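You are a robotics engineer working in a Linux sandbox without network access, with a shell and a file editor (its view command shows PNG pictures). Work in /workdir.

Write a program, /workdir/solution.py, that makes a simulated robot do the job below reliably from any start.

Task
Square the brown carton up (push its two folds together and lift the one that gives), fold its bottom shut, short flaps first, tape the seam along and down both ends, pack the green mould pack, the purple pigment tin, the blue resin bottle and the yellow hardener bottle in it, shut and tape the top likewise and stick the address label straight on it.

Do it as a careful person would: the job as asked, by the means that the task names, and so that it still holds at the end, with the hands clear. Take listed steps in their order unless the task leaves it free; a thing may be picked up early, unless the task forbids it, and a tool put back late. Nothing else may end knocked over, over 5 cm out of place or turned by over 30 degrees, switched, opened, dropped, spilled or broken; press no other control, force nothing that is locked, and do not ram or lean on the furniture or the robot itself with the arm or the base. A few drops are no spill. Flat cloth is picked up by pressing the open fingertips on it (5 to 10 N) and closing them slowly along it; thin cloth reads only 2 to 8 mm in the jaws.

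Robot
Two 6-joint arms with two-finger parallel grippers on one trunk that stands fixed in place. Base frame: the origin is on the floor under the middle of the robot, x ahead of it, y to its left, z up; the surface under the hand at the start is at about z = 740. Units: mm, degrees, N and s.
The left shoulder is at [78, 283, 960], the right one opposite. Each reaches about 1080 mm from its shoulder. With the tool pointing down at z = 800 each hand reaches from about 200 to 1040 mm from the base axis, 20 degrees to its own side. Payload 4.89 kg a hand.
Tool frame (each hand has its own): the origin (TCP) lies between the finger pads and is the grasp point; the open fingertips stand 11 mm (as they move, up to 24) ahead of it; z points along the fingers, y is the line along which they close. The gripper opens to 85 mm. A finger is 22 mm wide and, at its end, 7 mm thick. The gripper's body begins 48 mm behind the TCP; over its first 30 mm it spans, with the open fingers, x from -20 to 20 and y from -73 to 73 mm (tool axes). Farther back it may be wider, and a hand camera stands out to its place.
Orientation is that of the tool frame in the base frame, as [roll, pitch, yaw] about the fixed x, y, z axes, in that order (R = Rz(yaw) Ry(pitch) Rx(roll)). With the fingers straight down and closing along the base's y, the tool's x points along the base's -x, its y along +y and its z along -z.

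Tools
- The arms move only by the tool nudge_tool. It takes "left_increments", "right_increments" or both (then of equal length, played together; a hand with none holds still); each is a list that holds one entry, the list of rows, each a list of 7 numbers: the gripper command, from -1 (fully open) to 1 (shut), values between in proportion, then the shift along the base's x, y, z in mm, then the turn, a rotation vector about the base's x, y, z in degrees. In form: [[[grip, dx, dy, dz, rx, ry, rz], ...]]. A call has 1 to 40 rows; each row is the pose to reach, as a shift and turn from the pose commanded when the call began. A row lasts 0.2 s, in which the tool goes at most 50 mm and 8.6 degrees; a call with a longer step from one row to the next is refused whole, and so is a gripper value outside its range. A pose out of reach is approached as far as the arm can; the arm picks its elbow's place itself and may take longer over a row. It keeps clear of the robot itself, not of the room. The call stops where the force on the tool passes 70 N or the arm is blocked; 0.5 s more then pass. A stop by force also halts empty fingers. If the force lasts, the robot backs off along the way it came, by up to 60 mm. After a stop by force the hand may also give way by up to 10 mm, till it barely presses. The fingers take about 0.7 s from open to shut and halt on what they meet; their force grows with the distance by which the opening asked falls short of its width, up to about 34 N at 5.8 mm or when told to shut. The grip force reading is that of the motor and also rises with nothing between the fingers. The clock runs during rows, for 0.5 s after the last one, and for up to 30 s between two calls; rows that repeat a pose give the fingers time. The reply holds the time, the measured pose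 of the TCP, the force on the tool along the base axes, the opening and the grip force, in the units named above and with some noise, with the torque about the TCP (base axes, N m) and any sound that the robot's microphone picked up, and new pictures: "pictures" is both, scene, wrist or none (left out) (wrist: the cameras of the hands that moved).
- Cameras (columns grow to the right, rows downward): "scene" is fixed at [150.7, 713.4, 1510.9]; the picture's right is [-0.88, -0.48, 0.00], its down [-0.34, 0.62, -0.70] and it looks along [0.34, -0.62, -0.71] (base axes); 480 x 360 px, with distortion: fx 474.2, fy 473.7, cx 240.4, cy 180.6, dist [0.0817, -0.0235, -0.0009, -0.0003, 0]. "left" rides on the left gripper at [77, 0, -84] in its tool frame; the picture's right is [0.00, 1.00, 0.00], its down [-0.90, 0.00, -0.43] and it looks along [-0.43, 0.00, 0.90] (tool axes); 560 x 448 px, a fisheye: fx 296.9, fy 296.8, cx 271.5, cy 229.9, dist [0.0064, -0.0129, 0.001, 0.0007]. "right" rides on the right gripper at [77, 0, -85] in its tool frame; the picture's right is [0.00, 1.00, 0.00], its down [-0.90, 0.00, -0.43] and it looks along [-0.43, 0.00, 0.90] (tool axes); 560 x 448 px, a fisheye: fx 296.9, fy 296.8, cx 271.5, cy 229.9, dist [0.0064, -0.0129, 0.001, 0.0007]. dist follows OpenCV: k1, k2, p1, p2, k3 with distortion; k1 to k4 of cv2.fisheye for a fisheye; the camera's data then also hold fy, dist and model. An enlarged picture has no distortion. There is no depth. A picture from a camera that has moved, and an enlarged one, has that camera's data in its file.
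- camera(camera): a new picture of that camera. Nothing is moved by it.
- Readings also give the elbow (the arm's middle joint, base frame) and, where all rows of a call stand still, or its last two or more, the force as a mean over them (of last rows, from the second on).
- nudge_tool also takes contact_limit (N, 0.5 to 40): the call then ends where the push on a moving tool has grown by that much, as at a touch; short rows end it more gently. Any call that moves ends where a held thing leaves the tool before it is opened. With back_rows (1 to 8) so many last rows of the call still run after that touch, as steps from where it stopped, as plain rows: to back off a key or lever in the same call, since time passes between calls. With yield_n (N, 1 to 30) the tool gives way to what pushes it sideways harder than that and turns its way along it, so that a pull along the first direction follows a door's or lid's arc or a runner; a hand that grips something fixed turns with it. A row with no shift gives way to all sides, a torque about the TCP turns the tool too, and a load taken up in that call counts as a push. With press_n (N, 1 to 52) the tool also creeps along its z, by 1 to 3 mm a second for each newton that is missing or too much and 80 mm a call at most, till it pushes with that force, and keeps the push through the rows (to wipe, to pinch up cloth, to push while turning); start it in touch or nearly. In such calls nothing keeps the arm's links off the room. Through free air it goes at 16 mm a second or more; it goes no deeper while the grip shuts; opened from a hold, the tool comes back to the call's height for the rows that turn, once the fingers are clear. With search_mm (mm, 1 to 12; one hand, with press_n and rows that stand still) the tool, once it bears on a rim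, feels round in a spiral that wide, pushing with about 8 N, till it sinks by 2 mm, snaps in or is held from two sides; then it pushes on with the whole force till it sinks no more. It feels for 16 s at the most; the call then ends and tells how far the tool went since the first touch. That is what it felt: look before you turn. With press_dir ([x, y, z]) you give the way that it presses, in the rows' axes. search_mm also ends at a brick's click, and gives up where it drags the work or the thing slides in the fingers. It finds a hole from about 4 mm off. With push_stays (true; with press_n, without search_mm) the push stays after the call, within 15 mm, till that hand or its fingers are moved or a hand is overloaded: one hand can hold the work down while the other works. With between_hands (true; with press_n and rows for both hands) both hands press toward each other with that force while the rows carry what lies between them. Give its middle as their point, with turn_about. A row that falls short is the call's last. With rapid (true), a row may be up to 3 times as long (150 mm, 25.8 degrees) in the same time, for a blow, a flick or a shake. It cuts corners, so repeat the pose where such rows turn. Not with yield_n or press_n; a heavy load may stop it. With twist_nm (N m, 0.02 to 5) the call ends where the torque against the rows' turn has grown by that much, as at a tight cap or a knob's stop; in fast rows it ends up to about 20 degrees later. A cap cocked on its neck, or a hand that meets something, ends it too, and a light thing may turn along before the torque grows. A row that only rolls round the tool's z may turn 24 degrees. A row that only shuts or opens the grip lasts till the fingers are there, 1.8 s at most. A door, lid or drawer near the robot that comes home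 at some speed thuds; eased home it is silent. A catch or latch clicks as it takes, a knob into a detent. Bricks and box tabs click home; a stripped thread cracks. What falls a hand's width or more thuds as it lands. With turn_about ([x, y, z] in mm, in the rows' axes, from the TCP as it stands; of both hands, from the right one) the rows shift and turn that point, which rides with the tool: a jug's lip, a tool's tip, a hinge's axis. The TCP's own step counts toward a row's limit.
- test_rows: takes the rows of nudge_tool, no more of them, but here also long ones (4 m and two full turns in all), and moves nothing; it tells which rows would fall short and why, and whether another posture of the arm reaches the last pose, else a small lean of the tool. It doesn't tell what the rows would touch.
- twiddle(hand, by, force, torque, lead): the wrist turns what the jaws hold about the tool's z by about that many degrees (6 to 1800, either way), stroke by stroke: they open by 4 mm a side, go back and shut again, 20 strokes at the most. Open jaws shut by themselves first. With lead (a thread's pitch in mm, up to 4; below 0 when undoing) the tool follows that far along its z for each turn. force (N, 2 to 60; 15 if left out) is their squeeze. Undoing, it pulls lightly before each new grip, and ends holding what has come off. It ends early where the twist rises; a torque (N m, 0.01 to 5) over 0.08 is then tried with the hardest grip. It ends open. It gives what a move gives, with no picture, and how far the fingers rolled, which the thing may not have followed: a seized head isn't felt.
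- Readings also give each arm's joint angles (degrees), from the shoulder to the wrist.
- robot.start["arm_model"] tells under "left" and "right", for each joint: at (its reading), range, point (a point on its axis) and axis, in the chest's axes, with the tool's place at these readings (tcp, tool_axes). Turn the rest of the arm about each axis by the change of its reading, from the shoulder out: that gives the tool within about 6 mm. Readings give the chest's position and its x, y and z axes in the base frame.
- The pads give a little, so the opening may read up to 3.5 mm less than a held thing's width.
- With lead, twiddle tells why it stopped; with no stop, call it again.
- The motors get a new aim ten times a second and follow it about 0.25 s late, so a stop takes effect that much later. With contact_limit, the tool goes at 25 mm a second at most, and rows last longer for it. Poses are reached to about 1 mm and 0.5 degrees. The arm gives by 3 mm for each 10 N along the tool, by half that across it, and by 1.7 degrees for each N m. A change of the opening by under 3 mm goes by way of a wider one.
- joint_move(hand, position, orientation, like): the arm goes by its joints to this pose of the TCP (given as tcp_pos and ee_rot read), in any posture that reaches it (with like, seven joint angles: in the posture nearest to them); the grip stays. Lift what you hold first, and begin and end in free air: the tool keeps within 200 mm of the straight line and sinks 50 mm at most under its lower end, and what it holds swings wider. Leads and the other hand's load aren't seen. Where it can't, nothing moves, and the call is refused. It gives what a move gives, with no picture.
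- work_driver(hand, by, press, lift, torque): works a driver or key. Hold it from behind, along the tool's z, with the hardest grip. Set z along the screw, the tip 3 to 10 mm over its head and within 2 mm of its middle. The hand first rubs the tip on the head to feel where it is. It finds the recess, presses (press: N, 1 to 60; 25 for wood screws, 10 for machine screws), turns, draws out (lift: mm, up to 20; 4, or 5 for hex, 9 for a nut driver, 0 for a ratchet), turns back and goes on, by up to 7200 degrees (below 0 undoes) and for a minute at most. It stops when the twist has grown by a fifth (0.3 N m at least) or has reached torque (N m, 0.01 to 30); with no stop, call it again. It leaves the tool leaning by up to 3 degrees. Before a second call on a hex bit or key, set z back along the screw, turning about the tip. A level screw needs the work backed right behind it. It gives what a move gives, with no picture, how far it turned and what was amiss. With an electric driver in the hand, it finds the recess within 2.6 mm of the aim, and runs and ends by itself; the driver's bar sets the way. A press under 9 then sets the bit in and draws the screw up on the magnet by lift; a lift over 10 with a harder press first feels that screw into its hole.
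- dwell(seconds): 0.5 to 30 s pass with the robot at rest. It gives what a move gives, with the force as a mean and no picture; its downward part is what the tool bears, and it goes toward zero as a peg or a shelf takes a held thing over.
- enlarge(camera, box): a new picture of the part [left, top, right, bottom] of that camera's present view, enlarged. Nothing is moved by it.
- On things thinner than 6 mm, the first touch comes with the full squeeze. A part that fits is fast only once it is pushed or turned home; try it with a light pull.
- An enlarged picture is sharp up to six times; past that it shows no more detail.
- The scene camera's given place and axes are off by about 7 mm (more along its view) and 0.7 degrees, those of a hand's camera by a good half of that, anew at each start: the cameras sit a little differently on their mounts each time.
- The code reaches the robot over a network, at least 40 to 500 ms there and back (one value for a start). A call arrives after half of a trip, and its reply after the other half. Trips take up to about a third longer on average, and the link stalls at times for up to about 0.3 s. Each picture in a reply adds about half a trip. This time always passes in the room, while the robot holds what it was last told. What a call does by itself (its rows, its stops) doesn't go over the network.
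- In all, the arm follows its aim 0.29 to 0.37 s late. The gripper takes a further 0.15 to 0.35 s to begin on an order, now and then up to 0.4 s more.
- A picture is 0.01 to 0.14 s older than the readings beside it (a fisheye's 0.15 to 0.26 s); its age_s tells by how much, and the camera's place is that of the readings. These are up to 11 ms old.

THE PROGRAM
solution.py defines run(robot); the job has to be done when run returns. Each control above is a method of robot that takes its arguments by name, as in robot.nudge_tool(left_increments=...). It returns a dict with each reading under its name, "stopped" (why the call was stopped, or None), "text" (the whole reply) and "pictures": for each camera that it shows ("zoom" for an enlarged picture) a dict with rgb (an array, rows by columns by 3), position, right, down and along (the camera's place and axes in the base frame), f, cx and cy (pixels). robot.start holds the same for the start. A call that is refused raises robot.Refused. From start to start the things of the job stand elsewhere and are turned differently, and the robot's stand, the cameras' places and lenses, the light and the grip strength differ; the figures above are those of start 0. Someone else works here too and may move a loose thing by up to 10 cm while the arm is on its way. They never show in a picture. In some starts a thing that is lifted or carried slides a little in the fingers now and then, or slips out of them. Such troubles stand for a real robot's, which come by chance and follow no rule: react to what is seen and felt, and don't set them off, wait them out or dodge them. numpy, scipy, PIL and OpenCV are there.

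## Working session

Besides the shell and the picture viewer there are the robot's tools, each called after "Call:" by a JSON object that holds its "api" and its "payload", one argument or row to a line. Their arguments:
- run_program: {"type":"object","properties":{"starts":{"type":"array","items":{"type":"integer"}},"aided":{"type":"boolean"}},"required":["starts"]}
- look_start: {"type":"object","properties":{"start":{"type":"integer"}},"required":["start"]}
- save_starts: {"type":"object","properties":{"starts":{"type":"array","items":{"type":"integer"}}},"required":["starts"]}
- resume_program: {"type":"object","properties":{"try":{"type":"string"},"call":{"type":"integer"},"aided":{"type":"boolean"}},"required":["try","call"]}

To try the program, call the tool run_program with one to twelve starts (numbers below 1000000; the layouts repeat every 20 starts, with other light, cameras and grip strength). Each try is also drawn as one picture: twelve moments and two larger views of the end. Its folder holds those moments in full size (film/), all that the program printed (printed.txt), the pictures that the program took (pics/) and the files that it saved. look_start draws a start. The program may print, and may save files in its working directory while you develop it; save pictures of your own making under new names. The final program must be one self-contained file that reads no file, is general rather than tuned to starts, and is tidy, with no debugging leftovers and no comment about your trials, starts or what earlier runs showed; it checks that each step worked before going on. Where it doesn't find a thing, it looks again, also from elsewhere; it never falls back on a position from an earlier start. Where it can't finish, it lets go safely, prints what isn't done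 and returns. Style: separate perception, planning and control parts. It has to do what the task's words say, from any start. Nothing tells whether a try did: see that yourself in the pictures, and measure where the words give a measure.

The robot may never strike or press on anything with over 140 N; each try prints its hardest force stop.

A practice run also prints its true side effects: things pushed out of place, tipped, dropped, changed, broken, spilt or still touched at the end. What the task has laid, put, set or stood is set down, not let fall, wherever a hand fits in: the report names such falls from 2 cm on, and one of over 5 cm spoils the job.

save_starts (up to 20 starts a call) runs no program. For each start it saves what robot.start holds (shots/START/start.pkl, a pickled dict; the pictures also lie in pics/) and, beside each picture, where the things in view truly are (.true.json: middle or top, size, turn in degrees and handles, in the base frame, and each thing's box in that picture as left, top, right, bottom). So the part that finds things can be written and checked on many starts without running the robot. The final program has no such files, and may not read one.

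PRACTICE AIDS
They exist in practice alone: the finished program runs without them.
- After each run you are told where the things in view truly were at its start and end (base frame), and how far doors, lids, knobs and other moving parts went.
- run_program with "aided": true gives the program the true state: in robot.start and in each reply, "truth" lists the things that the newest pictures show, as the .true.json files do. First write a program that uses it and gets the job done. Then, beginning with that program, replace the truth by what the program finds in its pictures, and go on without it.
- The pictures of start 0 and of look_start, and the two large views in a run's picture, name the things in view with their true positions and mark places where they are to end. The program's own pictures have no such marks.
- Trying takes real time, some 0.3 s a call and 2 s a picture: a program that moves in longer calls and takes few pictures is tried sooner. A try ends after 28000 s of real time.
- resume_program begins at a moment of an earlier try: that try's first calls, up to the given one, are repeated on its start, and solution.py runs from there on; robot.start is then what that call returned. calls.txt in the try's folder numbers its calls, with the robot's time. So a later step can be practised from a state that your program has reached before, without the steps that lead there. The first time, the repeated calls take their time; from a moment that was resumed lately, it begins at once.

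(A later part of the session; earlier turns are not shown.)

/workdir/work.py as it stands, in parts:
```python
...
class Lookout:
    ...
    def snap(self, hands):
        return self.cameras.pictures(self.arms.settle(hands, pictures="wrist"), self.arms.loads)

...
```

```bash
cd /workdir && cat > lg.sh <<'EOF'
#!/bin/bash
# lg.sh RUN FROM TO : compact log between two call numbers
awk -v a=$2 -v b=$3 '/^[0-9]+ t/{n=$1} n>=a&&n<=b' runs/$1/log.txt | grep -v "travel:\|snap.settle\|   truth $\|^  File\|^    [a-z~^]" | sed -E 's/^([0-9]+ t[0-9]+) ([a-z_]+\.)*([a-z_]+\.[a-z_]+:[0-9]+)/\1 \3/; s/stopped in row ([0-9]+) \((.)[a-z]+ hand\): the (.{12}).{0,34}/\1\2 \3/; s/ +/ /g; s/\[ /[/g; s/ ..tofl=-?0//g; s/ ..bofl=-?0//g' | cut -c1-${4:-170}
EOF
chmod +x lg.sh; ./lg.sh 044_start1 7 19; ./lg.sh 044_start3 162 175 | grep -v "^1"; grep "find_tape\|find_grip\|snap$\|HEARD.*snap" runs/044_start3/log.txt runs/044_start16/log.txt | cut -c1-150;  ./lg.sh 044_start16 8 66 | grep "truth\|square\|skew\|fold"; grep UNREACH runs/044_start16/log.txt
```

```text
7 t12 survey.settle:162 l[626 240 1147] F[-0.1 -0. -0.2] o85.3 r[626 -241 1148] F[0.2 -0.2 0.1] o85.2 
 truth
9 t16 survey.settle:162 l[664 350 1087] F[0.1 -0.1 0. ] o85.3 r[516 -34 1054] F[0.1 0. -0.1] o85.2 
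 truth C[447. 82. 742.] y-90 t0 bawa=178 lewa=2
11 t20 survey.settle:162 l[518 32 1054] F[-0.1 0.3 -0.2] o85.3 r[668 -354 1092] F[-0.1 -0.1 -0.1] o85.2 
 truth bawa=178 lewa=2 riwa=2
13 t23 survey.settle:162 l[519 318 1112] F[-0.1 -0.1 0.1] o85.3 r[520 -315 1104] F[0.2 -0.1 0.1] o85.2 
 truth C[447. 82. 742.] y-90 t0
 truth C[447. 82. 742.] y-90 t0 bawa=178 riwa=2
 find green mould pack got-true [-1.2 1.1] -0.4 | known-true [-0.7 0.5] -0.5 | got-known [-0.5 0.5] 0.0 0.1s
 approached green mould pack margin 28
16 t68 park.take:310 r[416 -208 829] F[1. -0.2 0. ] o71.2 
17 t71 park.take:310 r[416 -209 783] F[0.2 0.1 0. ] o71.2 
18 t73 take.grip:291 r[415 -209 783] F[-0.1 0. 0. ] o0.0 
FAILED find the things Failed('the fingers missed the green mould pack') Traceback (most recent call last):
 ~~~~^^
base.Failed: the fingers missed the green mould pack

 ** moved green mould pack [417.0, -212.0, 761.0] -> [322.0, -185.0, 761.0] yaw 111.0 106.0 tilt 0
 truth C[447. 82. 742.] y-90 t0 bawa=178 riwa=2
 truth C[506. 80. 856.] y-178 t90 babofl=90 bawa=91 frbofl=90 frtofl=1 lebofl=90 lewa=89 ribofl=90 riwa=89
 place_carton [504.3 12.1 856. ] yaw 1.8 score 0.37 upper [90. 90. 90. 90.]
 find carton got-true [-4. -1.1] -0.2 | known-true [-2. 0.1] -0.2 | got-known [-2. -1.2] 0.0 0.9s
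 truth C[506. 80. 856.] y-178 t90 babofl=90 batofl=1 bawa=91 frbofl=90 frtofl=1 lebofl=90 lewa=89 ribofl=90 riwa=89
 find_tape [np.float64(1.0), np.float64(0.375), np.float64(1.0)]
 ** moved red tape gun [510.0, 261.0, 929.0] -> [492.0, 257.0, 769.0] yaw 3.0 5.0 tilt 0
 truth C[506. 80. 856.] y-178 t90 babofl=90 frbofl=90 frtofl=1 lebofl=90 lewa=89 ribofl=90 riwa=89
 find gun got-true [-1.1 1.4] 0.0 | known-true [9.9 7.7] -2.2 | got-known [-11.1 -6.3] 2.3 0.2s
 truth C[506. 80. 856.] y-178 t90 babofl=90 bawa=91 frbofl=90 frtofl=1 lebofl=90 lewa=89 ribofl=90 riwa=89
 find gun got-true [-1.2 1.7] -0.3 | known-true [9.9 7.7] -2.2 | got-known [-11.1 -6. ] 2.0 0.4s
 truth C[506. 80. 856.] y-178 t90 babofl=90 frbofl=90 frtofl=1 lebofl=90 lewa=89 ribofl=90 riwa=89
 find gun got-true [-1. 1.6] 0.1 | known-true [-1.2 1.7] -0.3 | got-known [0.2 -0.1] 0.4 0.2s
 approached gun margin 33
runs/044_start3/log.txt:   find_grip [-58.4 -21.3  -3.2] -33.0
runs/044_start3/log.txt:157 t412 tape.lay_strip.cut.roll:136 r[ 304    8 1029] F[-5.3  0.5 -3.8] o22.4  HEARD snap 
runs/044_start3/log.txt:   find_grip [-59.9 -18.7  -3.3] -31.7
runs/044_start3/log.txt:   find_tape [np.float64(1.0), np.float64(0.375), np.float64(1.0)]
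runs/044_start3/log.txt:   find_grip [-57.2 -20.6  -3.5] -33.8
runs/044_start3/log.txt:223 t568 tape.lay_strip.cut.roll:136 r[ 308    8 1031] F[-6.2  1.  -2.8] o22.1  HEARD snap 
runs/044_start3/log.txt:   find_grip [-58.3 -18.6  -3.8] -31.6
runs/044_start3/log.txt:   find_tape [np.float64(1.0), np.float64(0.0), np.float64(0.625)]
runs/044_start3/log.txt:   find_grip [-58.8 -20.7  -0.8] -38.8
runs/044_start3/log.txt:291 t727 tape.lay_strip.cut.roll:136 r[ 306   11 1032] F[-5.5 -0.5 -3. ] o22.5  HEARD snap 
runs/044_start3/log.txt:   find_grip [-59.3 -18.8  -1.9] -38.1
runs/044_start3/log.txt:   find_tape [np.float64(1.0), np.float64(0.0), np.float64(1.0)]
runs/044_start16/log.txt:   find_grip [-57.9 -19.3  -4.3] -34.0
runs/044_start16/log.txt:124 t322 tape.lay_strip.cut.roll:136 r[ 367   39 1028] F[-5.6 -0.3 -3.4] o22.4  HEARD snap 
runs/044_start16/log.txt:   find_grip [-59.4 -17.6  -3.7] -32.7
runs/044_start16/log.txt:   find_tape [np.float64(1.0), np.float64(0.375), np.float64(1.0)]
runs/044_start16/log.txt:   find_grip [-57.3 -19.   -2.6] -35.1
 truth C[637. 112. 742.] y-105 t0 bawa=178 lewa=2
 truth bawa=178 lewa=2 riwa=2
 truth lewa=2
===== 1 square the carton up after call 13
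 truth C[637. 112. 742.] y-105 t0 bawa=178 lewa=2
16 t64 square:352 l[672 224 773] F[-0.1 0.9 -0.1] o40.0 r[573 -128 770] F[1.2 -0.1 0.1] o39.6 
17 t65 square.touch:355 l[671 224 764] F[-1.4 -0.2 0.7] o40.0 STOP 5l force on the
18 t66 square.shift:357 l[670 224 766] F[0. 0.9 -0.7] o40.0 
19 t68 square.touch:355 r[572 -128 764] F[0.3 0. 1.3] o39.6 STOP 5r force on the
20 t69 square.shift:357 r[572 -128 766] F[0.2 0.6 -0.6] o39.6 
21 t71 square:362 l[666 216 767] F[7. 29.2 1.6] o40.0 r[576 -118 768] F[-8.5 -29.6 2.3] o40.0 
22 t73 square:363 l[661 201 765] F[2. 5.8 -1.4] o40.0 r[575 -120 831] F[-1.6 -5.6 0.9] o40.0 
23 t77 square:364 l[638 112 769] F[-0.5 0.6 -1.2] o40.0 r[586 -77 890] F[-0.6 -0.6 7.1] o40.0 
24 t80 square:365 l[671 237 990] F[-0.1 -0.1 0. ] o40.0 r[589 -70 888] F[-0.1 1. 7.6] o40.0 
25 t82 square:366 l[672 237 990] F[0.8 0. -0.1] o40.0 r[601 -24 867] F[-0.4 -0.6 1.9] o39.5 
26 t84 square:367 r[604 -16 859] F[0.6 1.2 2. ] o40.4 STOP 5r force on the
27 t88 square.shift:368 r[604 -16 859] F[0.3 0.6 2.3] o40.4 
28 t91 square:369 l[672 237 990] F[0.6 0. -0.5] o40.0 r[576 -118 953] F[-0.3 0. 0.2] o39.7 
 truth C[609. 5. 742.] y-105 t0 bawa=91 lewa=89 riwa=89
 find_skew [608. 7.1 808.4] yaw 75.3 skew 3.0 score 0.42
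 truth bawa=91 lewa=89 riwa=89
 truth C[499. 29. 856.] y-90 t90 bawa=90 lewa=90 riwa=90
 truth C[499. 29. 856.] y-90 t90 bawa=90 lewa=90 riwa=90
 truth C[567. 104. 856.] y-178 t90 bawa=92 lewa=88 riwa=88
===== 3 fold its bottom shut after call 51
 truth C[567. 104. 856.] y-178 t90 bawa=92 lewa=88 riwa=88
54 t158 shut.fold:436 l[433 30 973] F[0.2 0.9 0.1] o14.3 r[700 39 972] F[0.3 -1.3 0. ] o14.4 
55 t162 shut.fold:436 l[516 34 926] F[-1.6 0.3 4.4] o14.3 r[617 38 927] F[1.9 0.1 3.8] o14.4 
56 t165 shut.fold:436 l[502 34 890] F[1.7 0.2 3.7] o14.3 r[630 38 891] F[-1.9 0.1 3.9] o14.4 
57 t168 shut.fold:436 l[502 34 889] F[1.3 -0.2 2.7] o14.3 r[630 38 891] F[-1.8 1. 2.6] o14.4 
58 t170 shut.fold:436 l[507 34 950] F[1.2 0.6 0.1] o14.3 r[625 38 951] F[-1.1 0.4 0.5] o14.4 
59 t171 shut.fold:436 l[466 32 1051] F[-0.3 0.7 0.6] o14.3 r[666 39 1051] F[-0.5 0.6 0.9] o14.4 
 truth C[561. 105. 856.] y-178 t90 babofl=-2 bawa=90 lebofl=86 lewa=90 ribofl=84 riwa=90
 truth C[561. 105. 856.] y-178 t90 babofl=-2 bawa=90 lebofl=86 lewa=90 ribofl=84 riwa=90
64 t184 shut.fold:436 l[558 143 970] F[-0.2 -0.3 0.2] o60.3 r[566 -68 970] F[-0.4 0.6 -0.1] o60.2 
65 t187 shut.fold:436 l[561 85 960] F[-0.8 6.1 1.1] o60.8 r[565 -9 961] F[1.2 -6. 1.2] o60.2 
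66 t190 shut.fold:436 l[561 73 931] F[-2.8 1.5 5.7] o58.2 r[565 3 934] F[-1.1 -1.3 8.3] o61.2 
148 t384 tape.lay_strip.travel:493 l[610 326 995] F[ 5.6 36.1  6.2] o85.0   UNREACH right_grasp_force: 24.8
```

```bash
cd /workdir; ls; wc -l base.py eyes.py plan.py work.py dev.py
```

```text
__pycache__
base.py
dev.py
eyes.py
fake.py
lg.sh
m.py
old
pics
plan.py
runs
shots
solution.py
start0
sv.py
tb.py
v
work.py
   455 base.py
   531 eyes.py
   640 plan.py
   571 work.py
    97 dev.py
  2294 total
```

```bash
cd /workdir; cat base.py
```

```text
"""Makes up, packs, tapes and labels a carton with two arms.

The parts, in order: geometry and shapes, perception, planning, control.
Lengths are in mm, angles in degrees and forces in N.
"""
import functools
import itertools
import re

import cv2
import numpy as np
from scipy import ndimage
from scipy.optimize import least_squares
from scipy.spatial import ConvexHull

# ================================================================ geometry

HANDS = ("left", "right")
SIDE = {"left": 1, "right": -1}
OTHER = {"left": "right", "right": "left"}
X, Y, Z = np.eye(3)
TABLE = 740.0


class Failed(Exception):
    """A step cannot be finished."""


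def require(condition, complaint):
    if not condition:
        raise Failed(complaint)


def vec(*values):
    return np.array(values, float)


def dot(a, b):
    return (a * b).sum(-1)


def norm(v):
    return np.sqrt(dot(v, v))


def unit(v):
    return v / (norm(v)[..., None] + 1e-12)


def sin(degrees):
    return np.sin(np.radians(degrees))


def cos(degrees):
    return np.cos(np.radians(degrees))


def wrap(degrees, period=360):
    return (degrees + period / 2) % period - period / 2


def heading(v):
    return np.degrees(np.arctan2(v[..., 1], v[..., 0]))


def level(angle):
    return np.stack([cos(angle), sin(angle), np.zeros_like(angle)], -1)


def turn(vector):
    return cv2.Rodrigues(np.radians(vector))[0]


def rotvec(matrix):
    return np.degrees(cv2.Rodrigues(matrix)[0][:, 0])


def rx(degrees):
    return turn(X * degrees)


def ry(degrees):
    return turn(Y * degrees)


def rz(degrees):
    return turn(Z * degrees)


DOWN = ry(180)


def leaning(tilt):
    """Fingers down and leaning toward -x, with the camera toward +x."""
    return ry(tilt) @ rz(180) @ DOWN


class Frame:
    """A rigid pose. `@` chains frames or maps points out of the frame; `+` and `-` shift it."""

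    def __init__(self, p=(0, 0, 0), R=np.eye(3)):
        self.p, self.R = np.array(p, float), R

    def __matmul__(self, other):
        if isinstance(other, Frame):
            return Frame(self.p + self.R @ other.p, self.R @ other.R)
        return self.p + np.asarray(other, float) @ self.R.T

    def __add__(self, shift):
        return Frame(self.p + shift, self.R)

    def __sub__(self, shift):
        return Frame(self.p - shift, self.R)

    def inverse(self):
        return Frame(-self.R.T @ self.p, self.R.T)

    def turned(self, yaw):
        return Frame(self.p, self.R @ rz(yaw))

    def toward(self, other, part):
        return Frame(self.p + (other.p - self.p) * part, turn(rotvec(other.R @ self.R.T) * part) @ self.R)

    def apart(self, other):
        return norm(other.p - self.p), norm(rotvec(other.R @ self.R.T))

    @property
    def yaw(self):
        return heading(self.R[:, 0])


def on_table(x, y, yaw=0.0, z=TABLE):
    return Frame((x, y, z), rz(yaw))


def moved(pose, move):
    """A pose shifted and turned (x, y, yaw) on the table."""
    return Frame(pose.p + (*move[:2], 0), rz(move[2]) @ pose.R)


def patch(xs, ys, z=0.0):
    return np.array([(x, y, z) for x in xs for y in ys], float)


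def best_of(options, score, enough=np.inf):
    """The option with the highest score, or the first that scores enough; with its score."""
    top, choice = -np.inf, None
    for option in options:
        value = score(option)
        if value > top:
            top, choice = value, option
            if top >= enough:
                break
    return choice, top


class Block:
    """A box about a frame's origin, with its upright edges rounded by `blunt`."""

    def __init__(self, frame, size, blunt=0):
        self.frame, self.half, self.blunt = frame, np.array(size, float) / 2, blunt

    def distance(self, points):
        over = np.abs((points - self.frame.p) @ self.frame.R) - self.half
        flat = over[..., :2] + self.blunt
        over = np.stack([norm(np.maximum(flat, 0)) + np.minimum(flat.max(-1), 0) - self.blunt, over[..., 2]], -1)
        return norm(np.maximum(over, 0)) + np.minimum(over.max(-1), 0)

    def top(self):
        return self.corners()[:, 2].max()

    def corners(self):
        return self.frame @ (self.half * list(itertools.product((-1, 1), repeat=3)))

    def balls(self, radius=12):
        """Balls (x, y, z, radius) along the edges."""
        radius = min(radius, self.half.min())
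        axes = [np.linspace(radius - h, h - radius, int((h - radius) / 14) + 2) for h in self.half]
        grid = np.stack(np.meshgrid(*axes), -1).reshape(-1, 3)
        grid = np.unique(grid[(np.abs(grid) > self.half - radius - 0.1).sum(1) >= 2], axis=0)
        return np.column_stack([self.frame @ grid, np.full(len(grid), radius)])


def carried(frame, balls):
    return np.column_stack([frame @ balls[:, :3], balls[:, 3]])


# ================================================================ the robot's shape

UPPER_ARM, FOREARM, ARM_OFFSET, WRIST_LINK, WRIST_TO_TCP = 425.0, 392.0, 134.0, 100.0, 242.1
JOINT_LOW, JOINT_HIGH = vec(-165, -90, 12, -60, 8, -172), vec(165, 107, 158, 267, 168, 172)
COLUMN = {hand: vec(60, 420 * SIDE[hand], 960) for hand in HANDS}
TRUNK = Block(Frame((20, 0, 600)), (320, 1100, 410))
LINK_BALLS = (3, 4, 9, 4, 11, 3, 4, 5)
EYE = Frame((77, 0, -85), ry(-25.5) @ rz(90))


def tool_pose(reply, hand):
    roll, pitch, yaw = reply[hand + "_ee_rot"]
    return Frame(reply[hand + "_tcp_pos"], rz(yaw) @ ry(pitch) @ rx(roll))


def joints_for(hand, p, R):
    """Joint angles of the elbow-up posture for tool poses (any number at once)."""
    side, z = SIDE[hand], R[..., 2]
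    wrist = p - WRIST_TO_TCP * z - COLUMN[hand]
    swing = heading(wrist) + side * np.degrees(np.arcsin(np.clip(ARM_OFFSET / norm(wrist[..., :2]), -1, 1)))
    ahead, normal = level(swing), level(swing + 90)
    link = unit(np.cross(z, normal))
    end = wrist - WRIST_LINK * link
    u, v = dot(end, ahead), end[..., 2]
    bend = np.degrees(np.arccos(np.clip((u * u + v * v - UPPER_ARM ** 2 - FOREARM ** 2) / (2 * UPPER_ARM * FOREARM), -1, 1)))
    lean = np.degrees(np.arctan2(u, v) - np.arctan2(FOREARM * sin(bend), UPPER_ARM + FOREARM * cos(bend)))
    pitch = wrap(lean + bend - 14 - np.degrees(np.arctan2(dot(link, ahead), link[..., 2]))) + 104
    yaw = 90 + side * np.degrees(np.arctan2(dot(z, normal), dot(z, np.cross(normal, link))))
    roll = side * np.degrees(np.arctan2(dot(np.cross(link, R[..., 0]), z), -dot(link, R[..., 0])))
    return np.stack([-side * swing, lean, bend, pitch, yaw, roll], -1)


def arm_at(hand, q):
    """Tool position, tool axes and the arm's links (start, end, radius) for joint angles."""
    side = SIDE[hand]
    ahead, normal = level(-side * q[..., 0]), level(90 - side * q[..., 0])

    def along(angle):
        return ahead * sin(angle)[..., None] + Z * cos(angle)[..., None]

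    base, inward = COLUMN[hand] + 0 * ahead, -side * normal
    elbow = base + UPPER_ARM * along(q[..., 1])
    end = elbow + FOREARM * along(q[..., 1] + q[..., 2])
    link = along(q[..., 1] + q[..., 2] - q[..., 3] + 90)
    wrist = end + ARM_OFFSET * inward + WRIST_LINK * link
    z = np.cross(normal, link) * sin(q[..., 4:5]) + inward * cos(q[..., 4:5])
    x = -link * cos(q[..., 5:6]) + side * np.cross(z, link) * sin(q[..., 5:6])
    links = [(base - 160 * Z, base + 10 * Z, 62), (base, base + 148 * inward, 62),
             (base + 138 * inward, elbow + 138 * inward, 52), (elbow + 148 * inward, elbow + 7 * inward, 60),
             (elbow + 7 * inward, end + 7 * inward, 42), (end - 8 * inward, end + 70 * inward, 42),
             (wrist - 125 * link, wrist - 50 * link, 46), (wrist - 25 * z, wrist + 100 * z, 43)]
    return wrist + WRIST_TO_TCP * z, np.stack([x, np.cross(z, x), z], -1), links


def tip_reach(opening):
    """How far the fingertips stand ahead of the TCP."""
    return np.sqrt(57.15 ** 2 - (opening / 2 - 4.9) ** 2) - 33


def gripper_balls(opening):
    """The gripper's body, camera and fingers as balls in the tool frame."""
    tip, half = tip_reach(opening), opening / 2
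    balls = [(0, 0, -80, 32), (0, 0, -110, 38), (87, 0, -98, 21), (58, 0, -112, 14), (-47, 0, -110, 19)]
    for s in (1, -1):
        balls += [(x, s * (half + 4), tip - z, 6) for x in (-5, 5) for z in (6, 17, 28)]
        balls += [(0, s * (half + 9), tip - 42, 15), (0, s * (half * 0.7 + 24), tip - 60, 19), (0, s * (44 + half * 0.22), -62, 19)]
    return np.array(balls, float)


def fingertip(point, R, opening, edge=0):
    """Tool pose that puts the fingertips (edge 1 or -1: their edge toward or away from the camera) at a point."""
    return Frame(point - R @ vec(11 * edge, 0, tip_reach(opening)), R)


def ball_gap(a, b):
    """Least gap between two sets of balls, moment by moment."""
    squares = dot(a[..., :3], a[..., :3])[:, :, None] + dot(b[..., :3], b[..., :3])[:, None] - 2 * a[..., :3] @ b[..., :3].swapaxes(1, 2)
    return (np.sqrt(np.maximum(squares, 0)) - a[:, :, None, 3] - b[:, None, :, 3]).min()


class Sweep:
    """One arm along a series of tool poses, as balls."""

    def __init__(self, hand, poses, opening, load=None):
        p, R = np.array([pose.p for pose in poses]), np.array([pose.R for pose in poses])
        self.q = joints_for(hand, p, R)
        arm = [np.concatenate([a + (b - a) * t, np.full((len(p), 1), r)], -1)
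               for (a, b, r), count in zip(arm_at(hand, self.q)[2], LINK_BALLS) for t in np.linspace(0, 1, count)]
        tool = gripper_balls(opening) if load is None else np.vstack([gripper_balls(opening), load])
        tool = np.concatenate([p[:, None] + np.einsum("nij,kj->nki", R, tool[:, :3]),
                               np.broadcast_to(tool[:, 3:], (len(p), len(tool), 1))], -1)
        self.balls = np.concatenate([np.stack(arm, 1), tool], 1)

    def links(self, first, last=None):
        return self.balls[:, sum(LINK_BALLS[:first]):last and sum(LINK_BALLS[:last])]

    def ease(self):
        """Margin to the joint limits, the arm's own links, the trunk and the table, on the scale of a gap in mm."""
        if np.abs(np.diff(self.q, axis=0)).max(initial=0) > 100:
            return -1000.0
        body = self.links(3)[:, :sum(LINK_BALLS[3:]) + 5]
        return min(5 * np.minimum(self.q - JOINT_LOW, JOINT_HIGH - self.q).min(), 2 * (ball_gap(self.links(0, 3), self.links(6)) - 24),
                   ball_gap(self.links(4, 5), self.links(8)) - 10, self.gap([TRUNK]), (body[..., 2] - body[..., 3]).min() - TABLE)

    def gap(self, obstacles):
        return balls_to(self.links(3), obstacles)


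def balls_to(balls, obstacles, far=100.0):
    """Least gap between balls and obstacles, up to `far`."""
    balls = balls.reshape(-1, 4)
    bottoms = balls[:, 2] - balls[:, 3]
    for obstacle in sorted(obstacles, key=lambda obstacle: obstacle.top):
        low = balls[bottoms < obstacle.top + far]
        far = min(far, (obstacle.distance(low[:, :3]) - low[:, 3]).min(initial=far))
    return far


# ================================================================ the things' shapes


class Item:
    """One of the goods, and how it is packed: depth of the grip, place on the carton's floor, lean on the way in."""

    def __init__(self, name, colour, width, height, depth, place, lean=0, square=False, cap=0):
        self.name, self.colour, self.width, self.height, self.square, self.cap = name, colour, width, height, square, cap
        self.depth, self.place, self.lean = depth, place, lean

    def __str__(self):
        return self.name

    def block(self, foot):
        return Block(foot @ Frame(Z * self.height / 2), (self.width, self.width, self.height), 0 if self.square else self.width / 2)


GOODS = (Item("green mould pack", "green", 55, 42, 22, (-58, 0), -21, square=True),
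         Item("purple pigment tin", "purple", 41, 32, 20, (60, 0), 21),
         Item("blue resin bottle", "blue", 38, 80, 42, (0, 26), cap=12),
         Item("yellow hardener bottle", "yellow", 31, 70, 38, (0, -30), cap=12))

BOARD, FLAP = 3.5, 65.0
HALF, HINGE = (95.0, 65.0), (47.0, 51.0)  # of the short and the long walls: distance from the middle, height of the hinges
SHORT, LONG = 0, 1
END, TOP, FLOOR = HALF[SHORT] + BOARD, 53.0, -46.0
OPEN, FOLDED, SHUT, SPLAYED = (0, 0, 0, 0), (86, 42, 86, 42), (90, 90, 90, 90), (0, -58, 0, -58)


class Carton:
    """The erected carton: x along its seam, z toward the end that is being worked on.

    Walls and flaps count round from +x; a flap's angle counts inward from upright."""

    def __init__(self, frame, upper=OPEN, lower=OPEN, skew=0.0):
        self.frame, self.upper, self.lower, self.skew = frame, vec(*upper), vec(*lower), skew

    def changed(self, **changes):
        return Carton(**{**vars(self), **changes})

    def with_flaps(self, kind, angle):
        return self.changed(upper=np.where(np.arange(4) % 2 == kind, angle, self.upper))

    def reversed(self):
        """The same carton, described from its other end."""
        return Carton(self.frame @ Frame(R=rx(180)), self.lower[[0, 3, 2, 1]], self.upper[[0, 3, 2, 1]], -self.skew)

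    def forward(self):
        """The same carton, described with x away from the robot."""
        if self.frame.R[0, 0] >= 0:
            return self
        return Carton(self.frame.turned(180), np.roll(self.upper, 2), np.roll(self.lower, 2), self.skew)

    def wall(self, k):
        """Frame in the middle of a wall's inner face, with x outward."""
        across = HALF[LONG] * vec(sin(self.skew), cos(self.skew), 0)
        middle = (HALF[SHORT] * X, across)[k % 2] * (1 if k < 2 else -1)
        return self.frame @ Frame(middle, rz(90 * k - self.skew * (k % 2 == SHORT)))

    def flap(self, k, end=1):
        hinge = self.wall(k) @ Frame(Z * end * HINGE[k % 2], ry(-end * (self.upper if end > 0 else self.lower)[k]))
        return Block(hinge @ Frame((BOARD / 2, 0, end * FLAP / 2)), (BOARD, 2 * HALF[1 - k % 2] - 4, FLAP))

    def walls(self):
        return [Block(self.wall(k) @ Frame(X * BOARD / 2), (BOARD, 2 * HALF[1 - k % 2] + BOARD, 2 * HINGE[k % 2])) for k in range(4)]

    def panels(self):
        return self.walls() + [self.flap(k, end) for end in (1, -1) for k in range(4)]

    def hull(self, panels=None):
        corners = self.frame.inverse() @ np.vstack([panel.corners() for panel in panels or self.panels()])
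        return Block(self.frame @ Frame((corners.min(0) + corners.max(0)) / 2), np.ptp(corners, axis=0))

    def blocks(self):
        """The carton as an obstacle: its body and its upper flaps."""
        panels = self.panels()
        return [self.hull(panels[:4] + panels[8:]), *panels[4:8]]

    def set_down(self):
        """The same carton at the height at which it rests on the table."""
        return self.changed(frame=self.frame + Z * (TABLE - self.hull().corners()[:, 2].min()))


# The flat carton's frame lies under its middle, with x toward its top and y toward the fold that stays down.
STAYING_FOLD, RISING_FOLD = 157.0, -163.0


def flat_block(flat):
    return Block(flat @ Frame((0, (STAYING_FOLD + RISING_FOLD) / 2, 6)), (232, STAYING_FOLD - RISING_FOLD, 12))


# The gun's frame lies in its middle, with x toward its head and z along the roll's axle.
GUN_HEIGHT, GUN_WEIGHT, HUB_RADIUS, HUB_FACE = 29.0, vec(0, 0, -4.0), 37.0, 24.0
USUAL_GRIP = Frame((-52, -18, -6.5), leaning(-35))
ROLL, ROLLER, ROLLER_RADIUS = vec(36.5, 8, 0), vec(141.5, -51, 0), 12.0
GUN_BALLS = np.vstack([[(*ROLL + 30 * level(angle), 27) for angle in range(0, 360, 40)], [(x, -18, 0, 16) for x in range(-140, -20, 22)],
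                       [(141, -51, z, 13) for z in (-16, 0, 16)], [(100, -35, z, 22) for z in (-8, 8)]])


def gun_blocks(gun):
    return [Block(gun @ Frame(ROLL), (109, 109, 50), 54.5), Block(gun @ Frame(ROLL), (36, 36, 60), 18),
            Block(gun @ Frame((-90, -18, 0)), (126, 22, 36)), Block(gun @ Frame((105, -30, 0), rz(-30)), (104, 56, 58), 14)]


# The label's frame lies on the table under its middle, with x toward the feeder; the leaflet's at its foot, with x to the back.
LABEL_HEIGHT, LABEL_PART = 75.0, 100 / 3


def feeder_blocks(label):
    return [Block(label @ Frame((80, 0, 37)), (140, 72, 74)), Block(label @ Frame((100, 0, 68)), (100, 72, 136))]


def label_block(label):
    return Block(label @ Frame(Z * LABEL_HEIGHT), (100, 54, 6))


def leaflet_blocks(leaflet):
    """The leaning board, and the wall behind it."""
    return [Block(leaflet @ Frame((104, 0, 132), ry(36)), (14, 424, 330)), Block(leaflet @ Frame((305, 0, 500)), (200, 3000, 1000))]


class Bench:
    """What is known of the table and of the things on it."""

    def __init__(self, fixed, table, flat, gun, label, goods):
        self.fixed, self.table, self.flat, self.gun, self.label, self.goods = fixed, table, flat, gun, label, goods
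        self.carton, self.taken = None, set()

    def pose(self, thing):
        """Where a thing is: one of the goods, or "carton", "gun" or "label"."""
        return {**self.goods, "carton": self.carton.frame if self.carton else self.flat, "gun": self.gun, "label": self.label}[thing]

    def put(self, thing, pose):
        if thing in GOODS:
            self.goods[thing] = pose
        elif thing == "carton" and self.carton:
            self.carton = self.carton.changed(frame=pose)
        else:
            setattr(self, "flat" if thing == "carton" else thing, pose)

    def obstacles(self, *without):
        things = {item: [item.block(foot)] for item, foot in self.goods.items()}
        things.update(gun=gun_blocks(self.gun), label=[label_block(self.label)],
                      carton=self.carton.blocks() if self.carton else [flat_block(self.flat)])
        return self.fixed + [block for name, blocks in things.items() if name not in {*without, *self.taken} for block in blocks]

    def supports(self, points):
        """Whether points lie over the part of the table that is known to be there."""
        return (points[..., :2] @ self.table[:, :2].T + self.table[:, 2]).max() <= 0
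```

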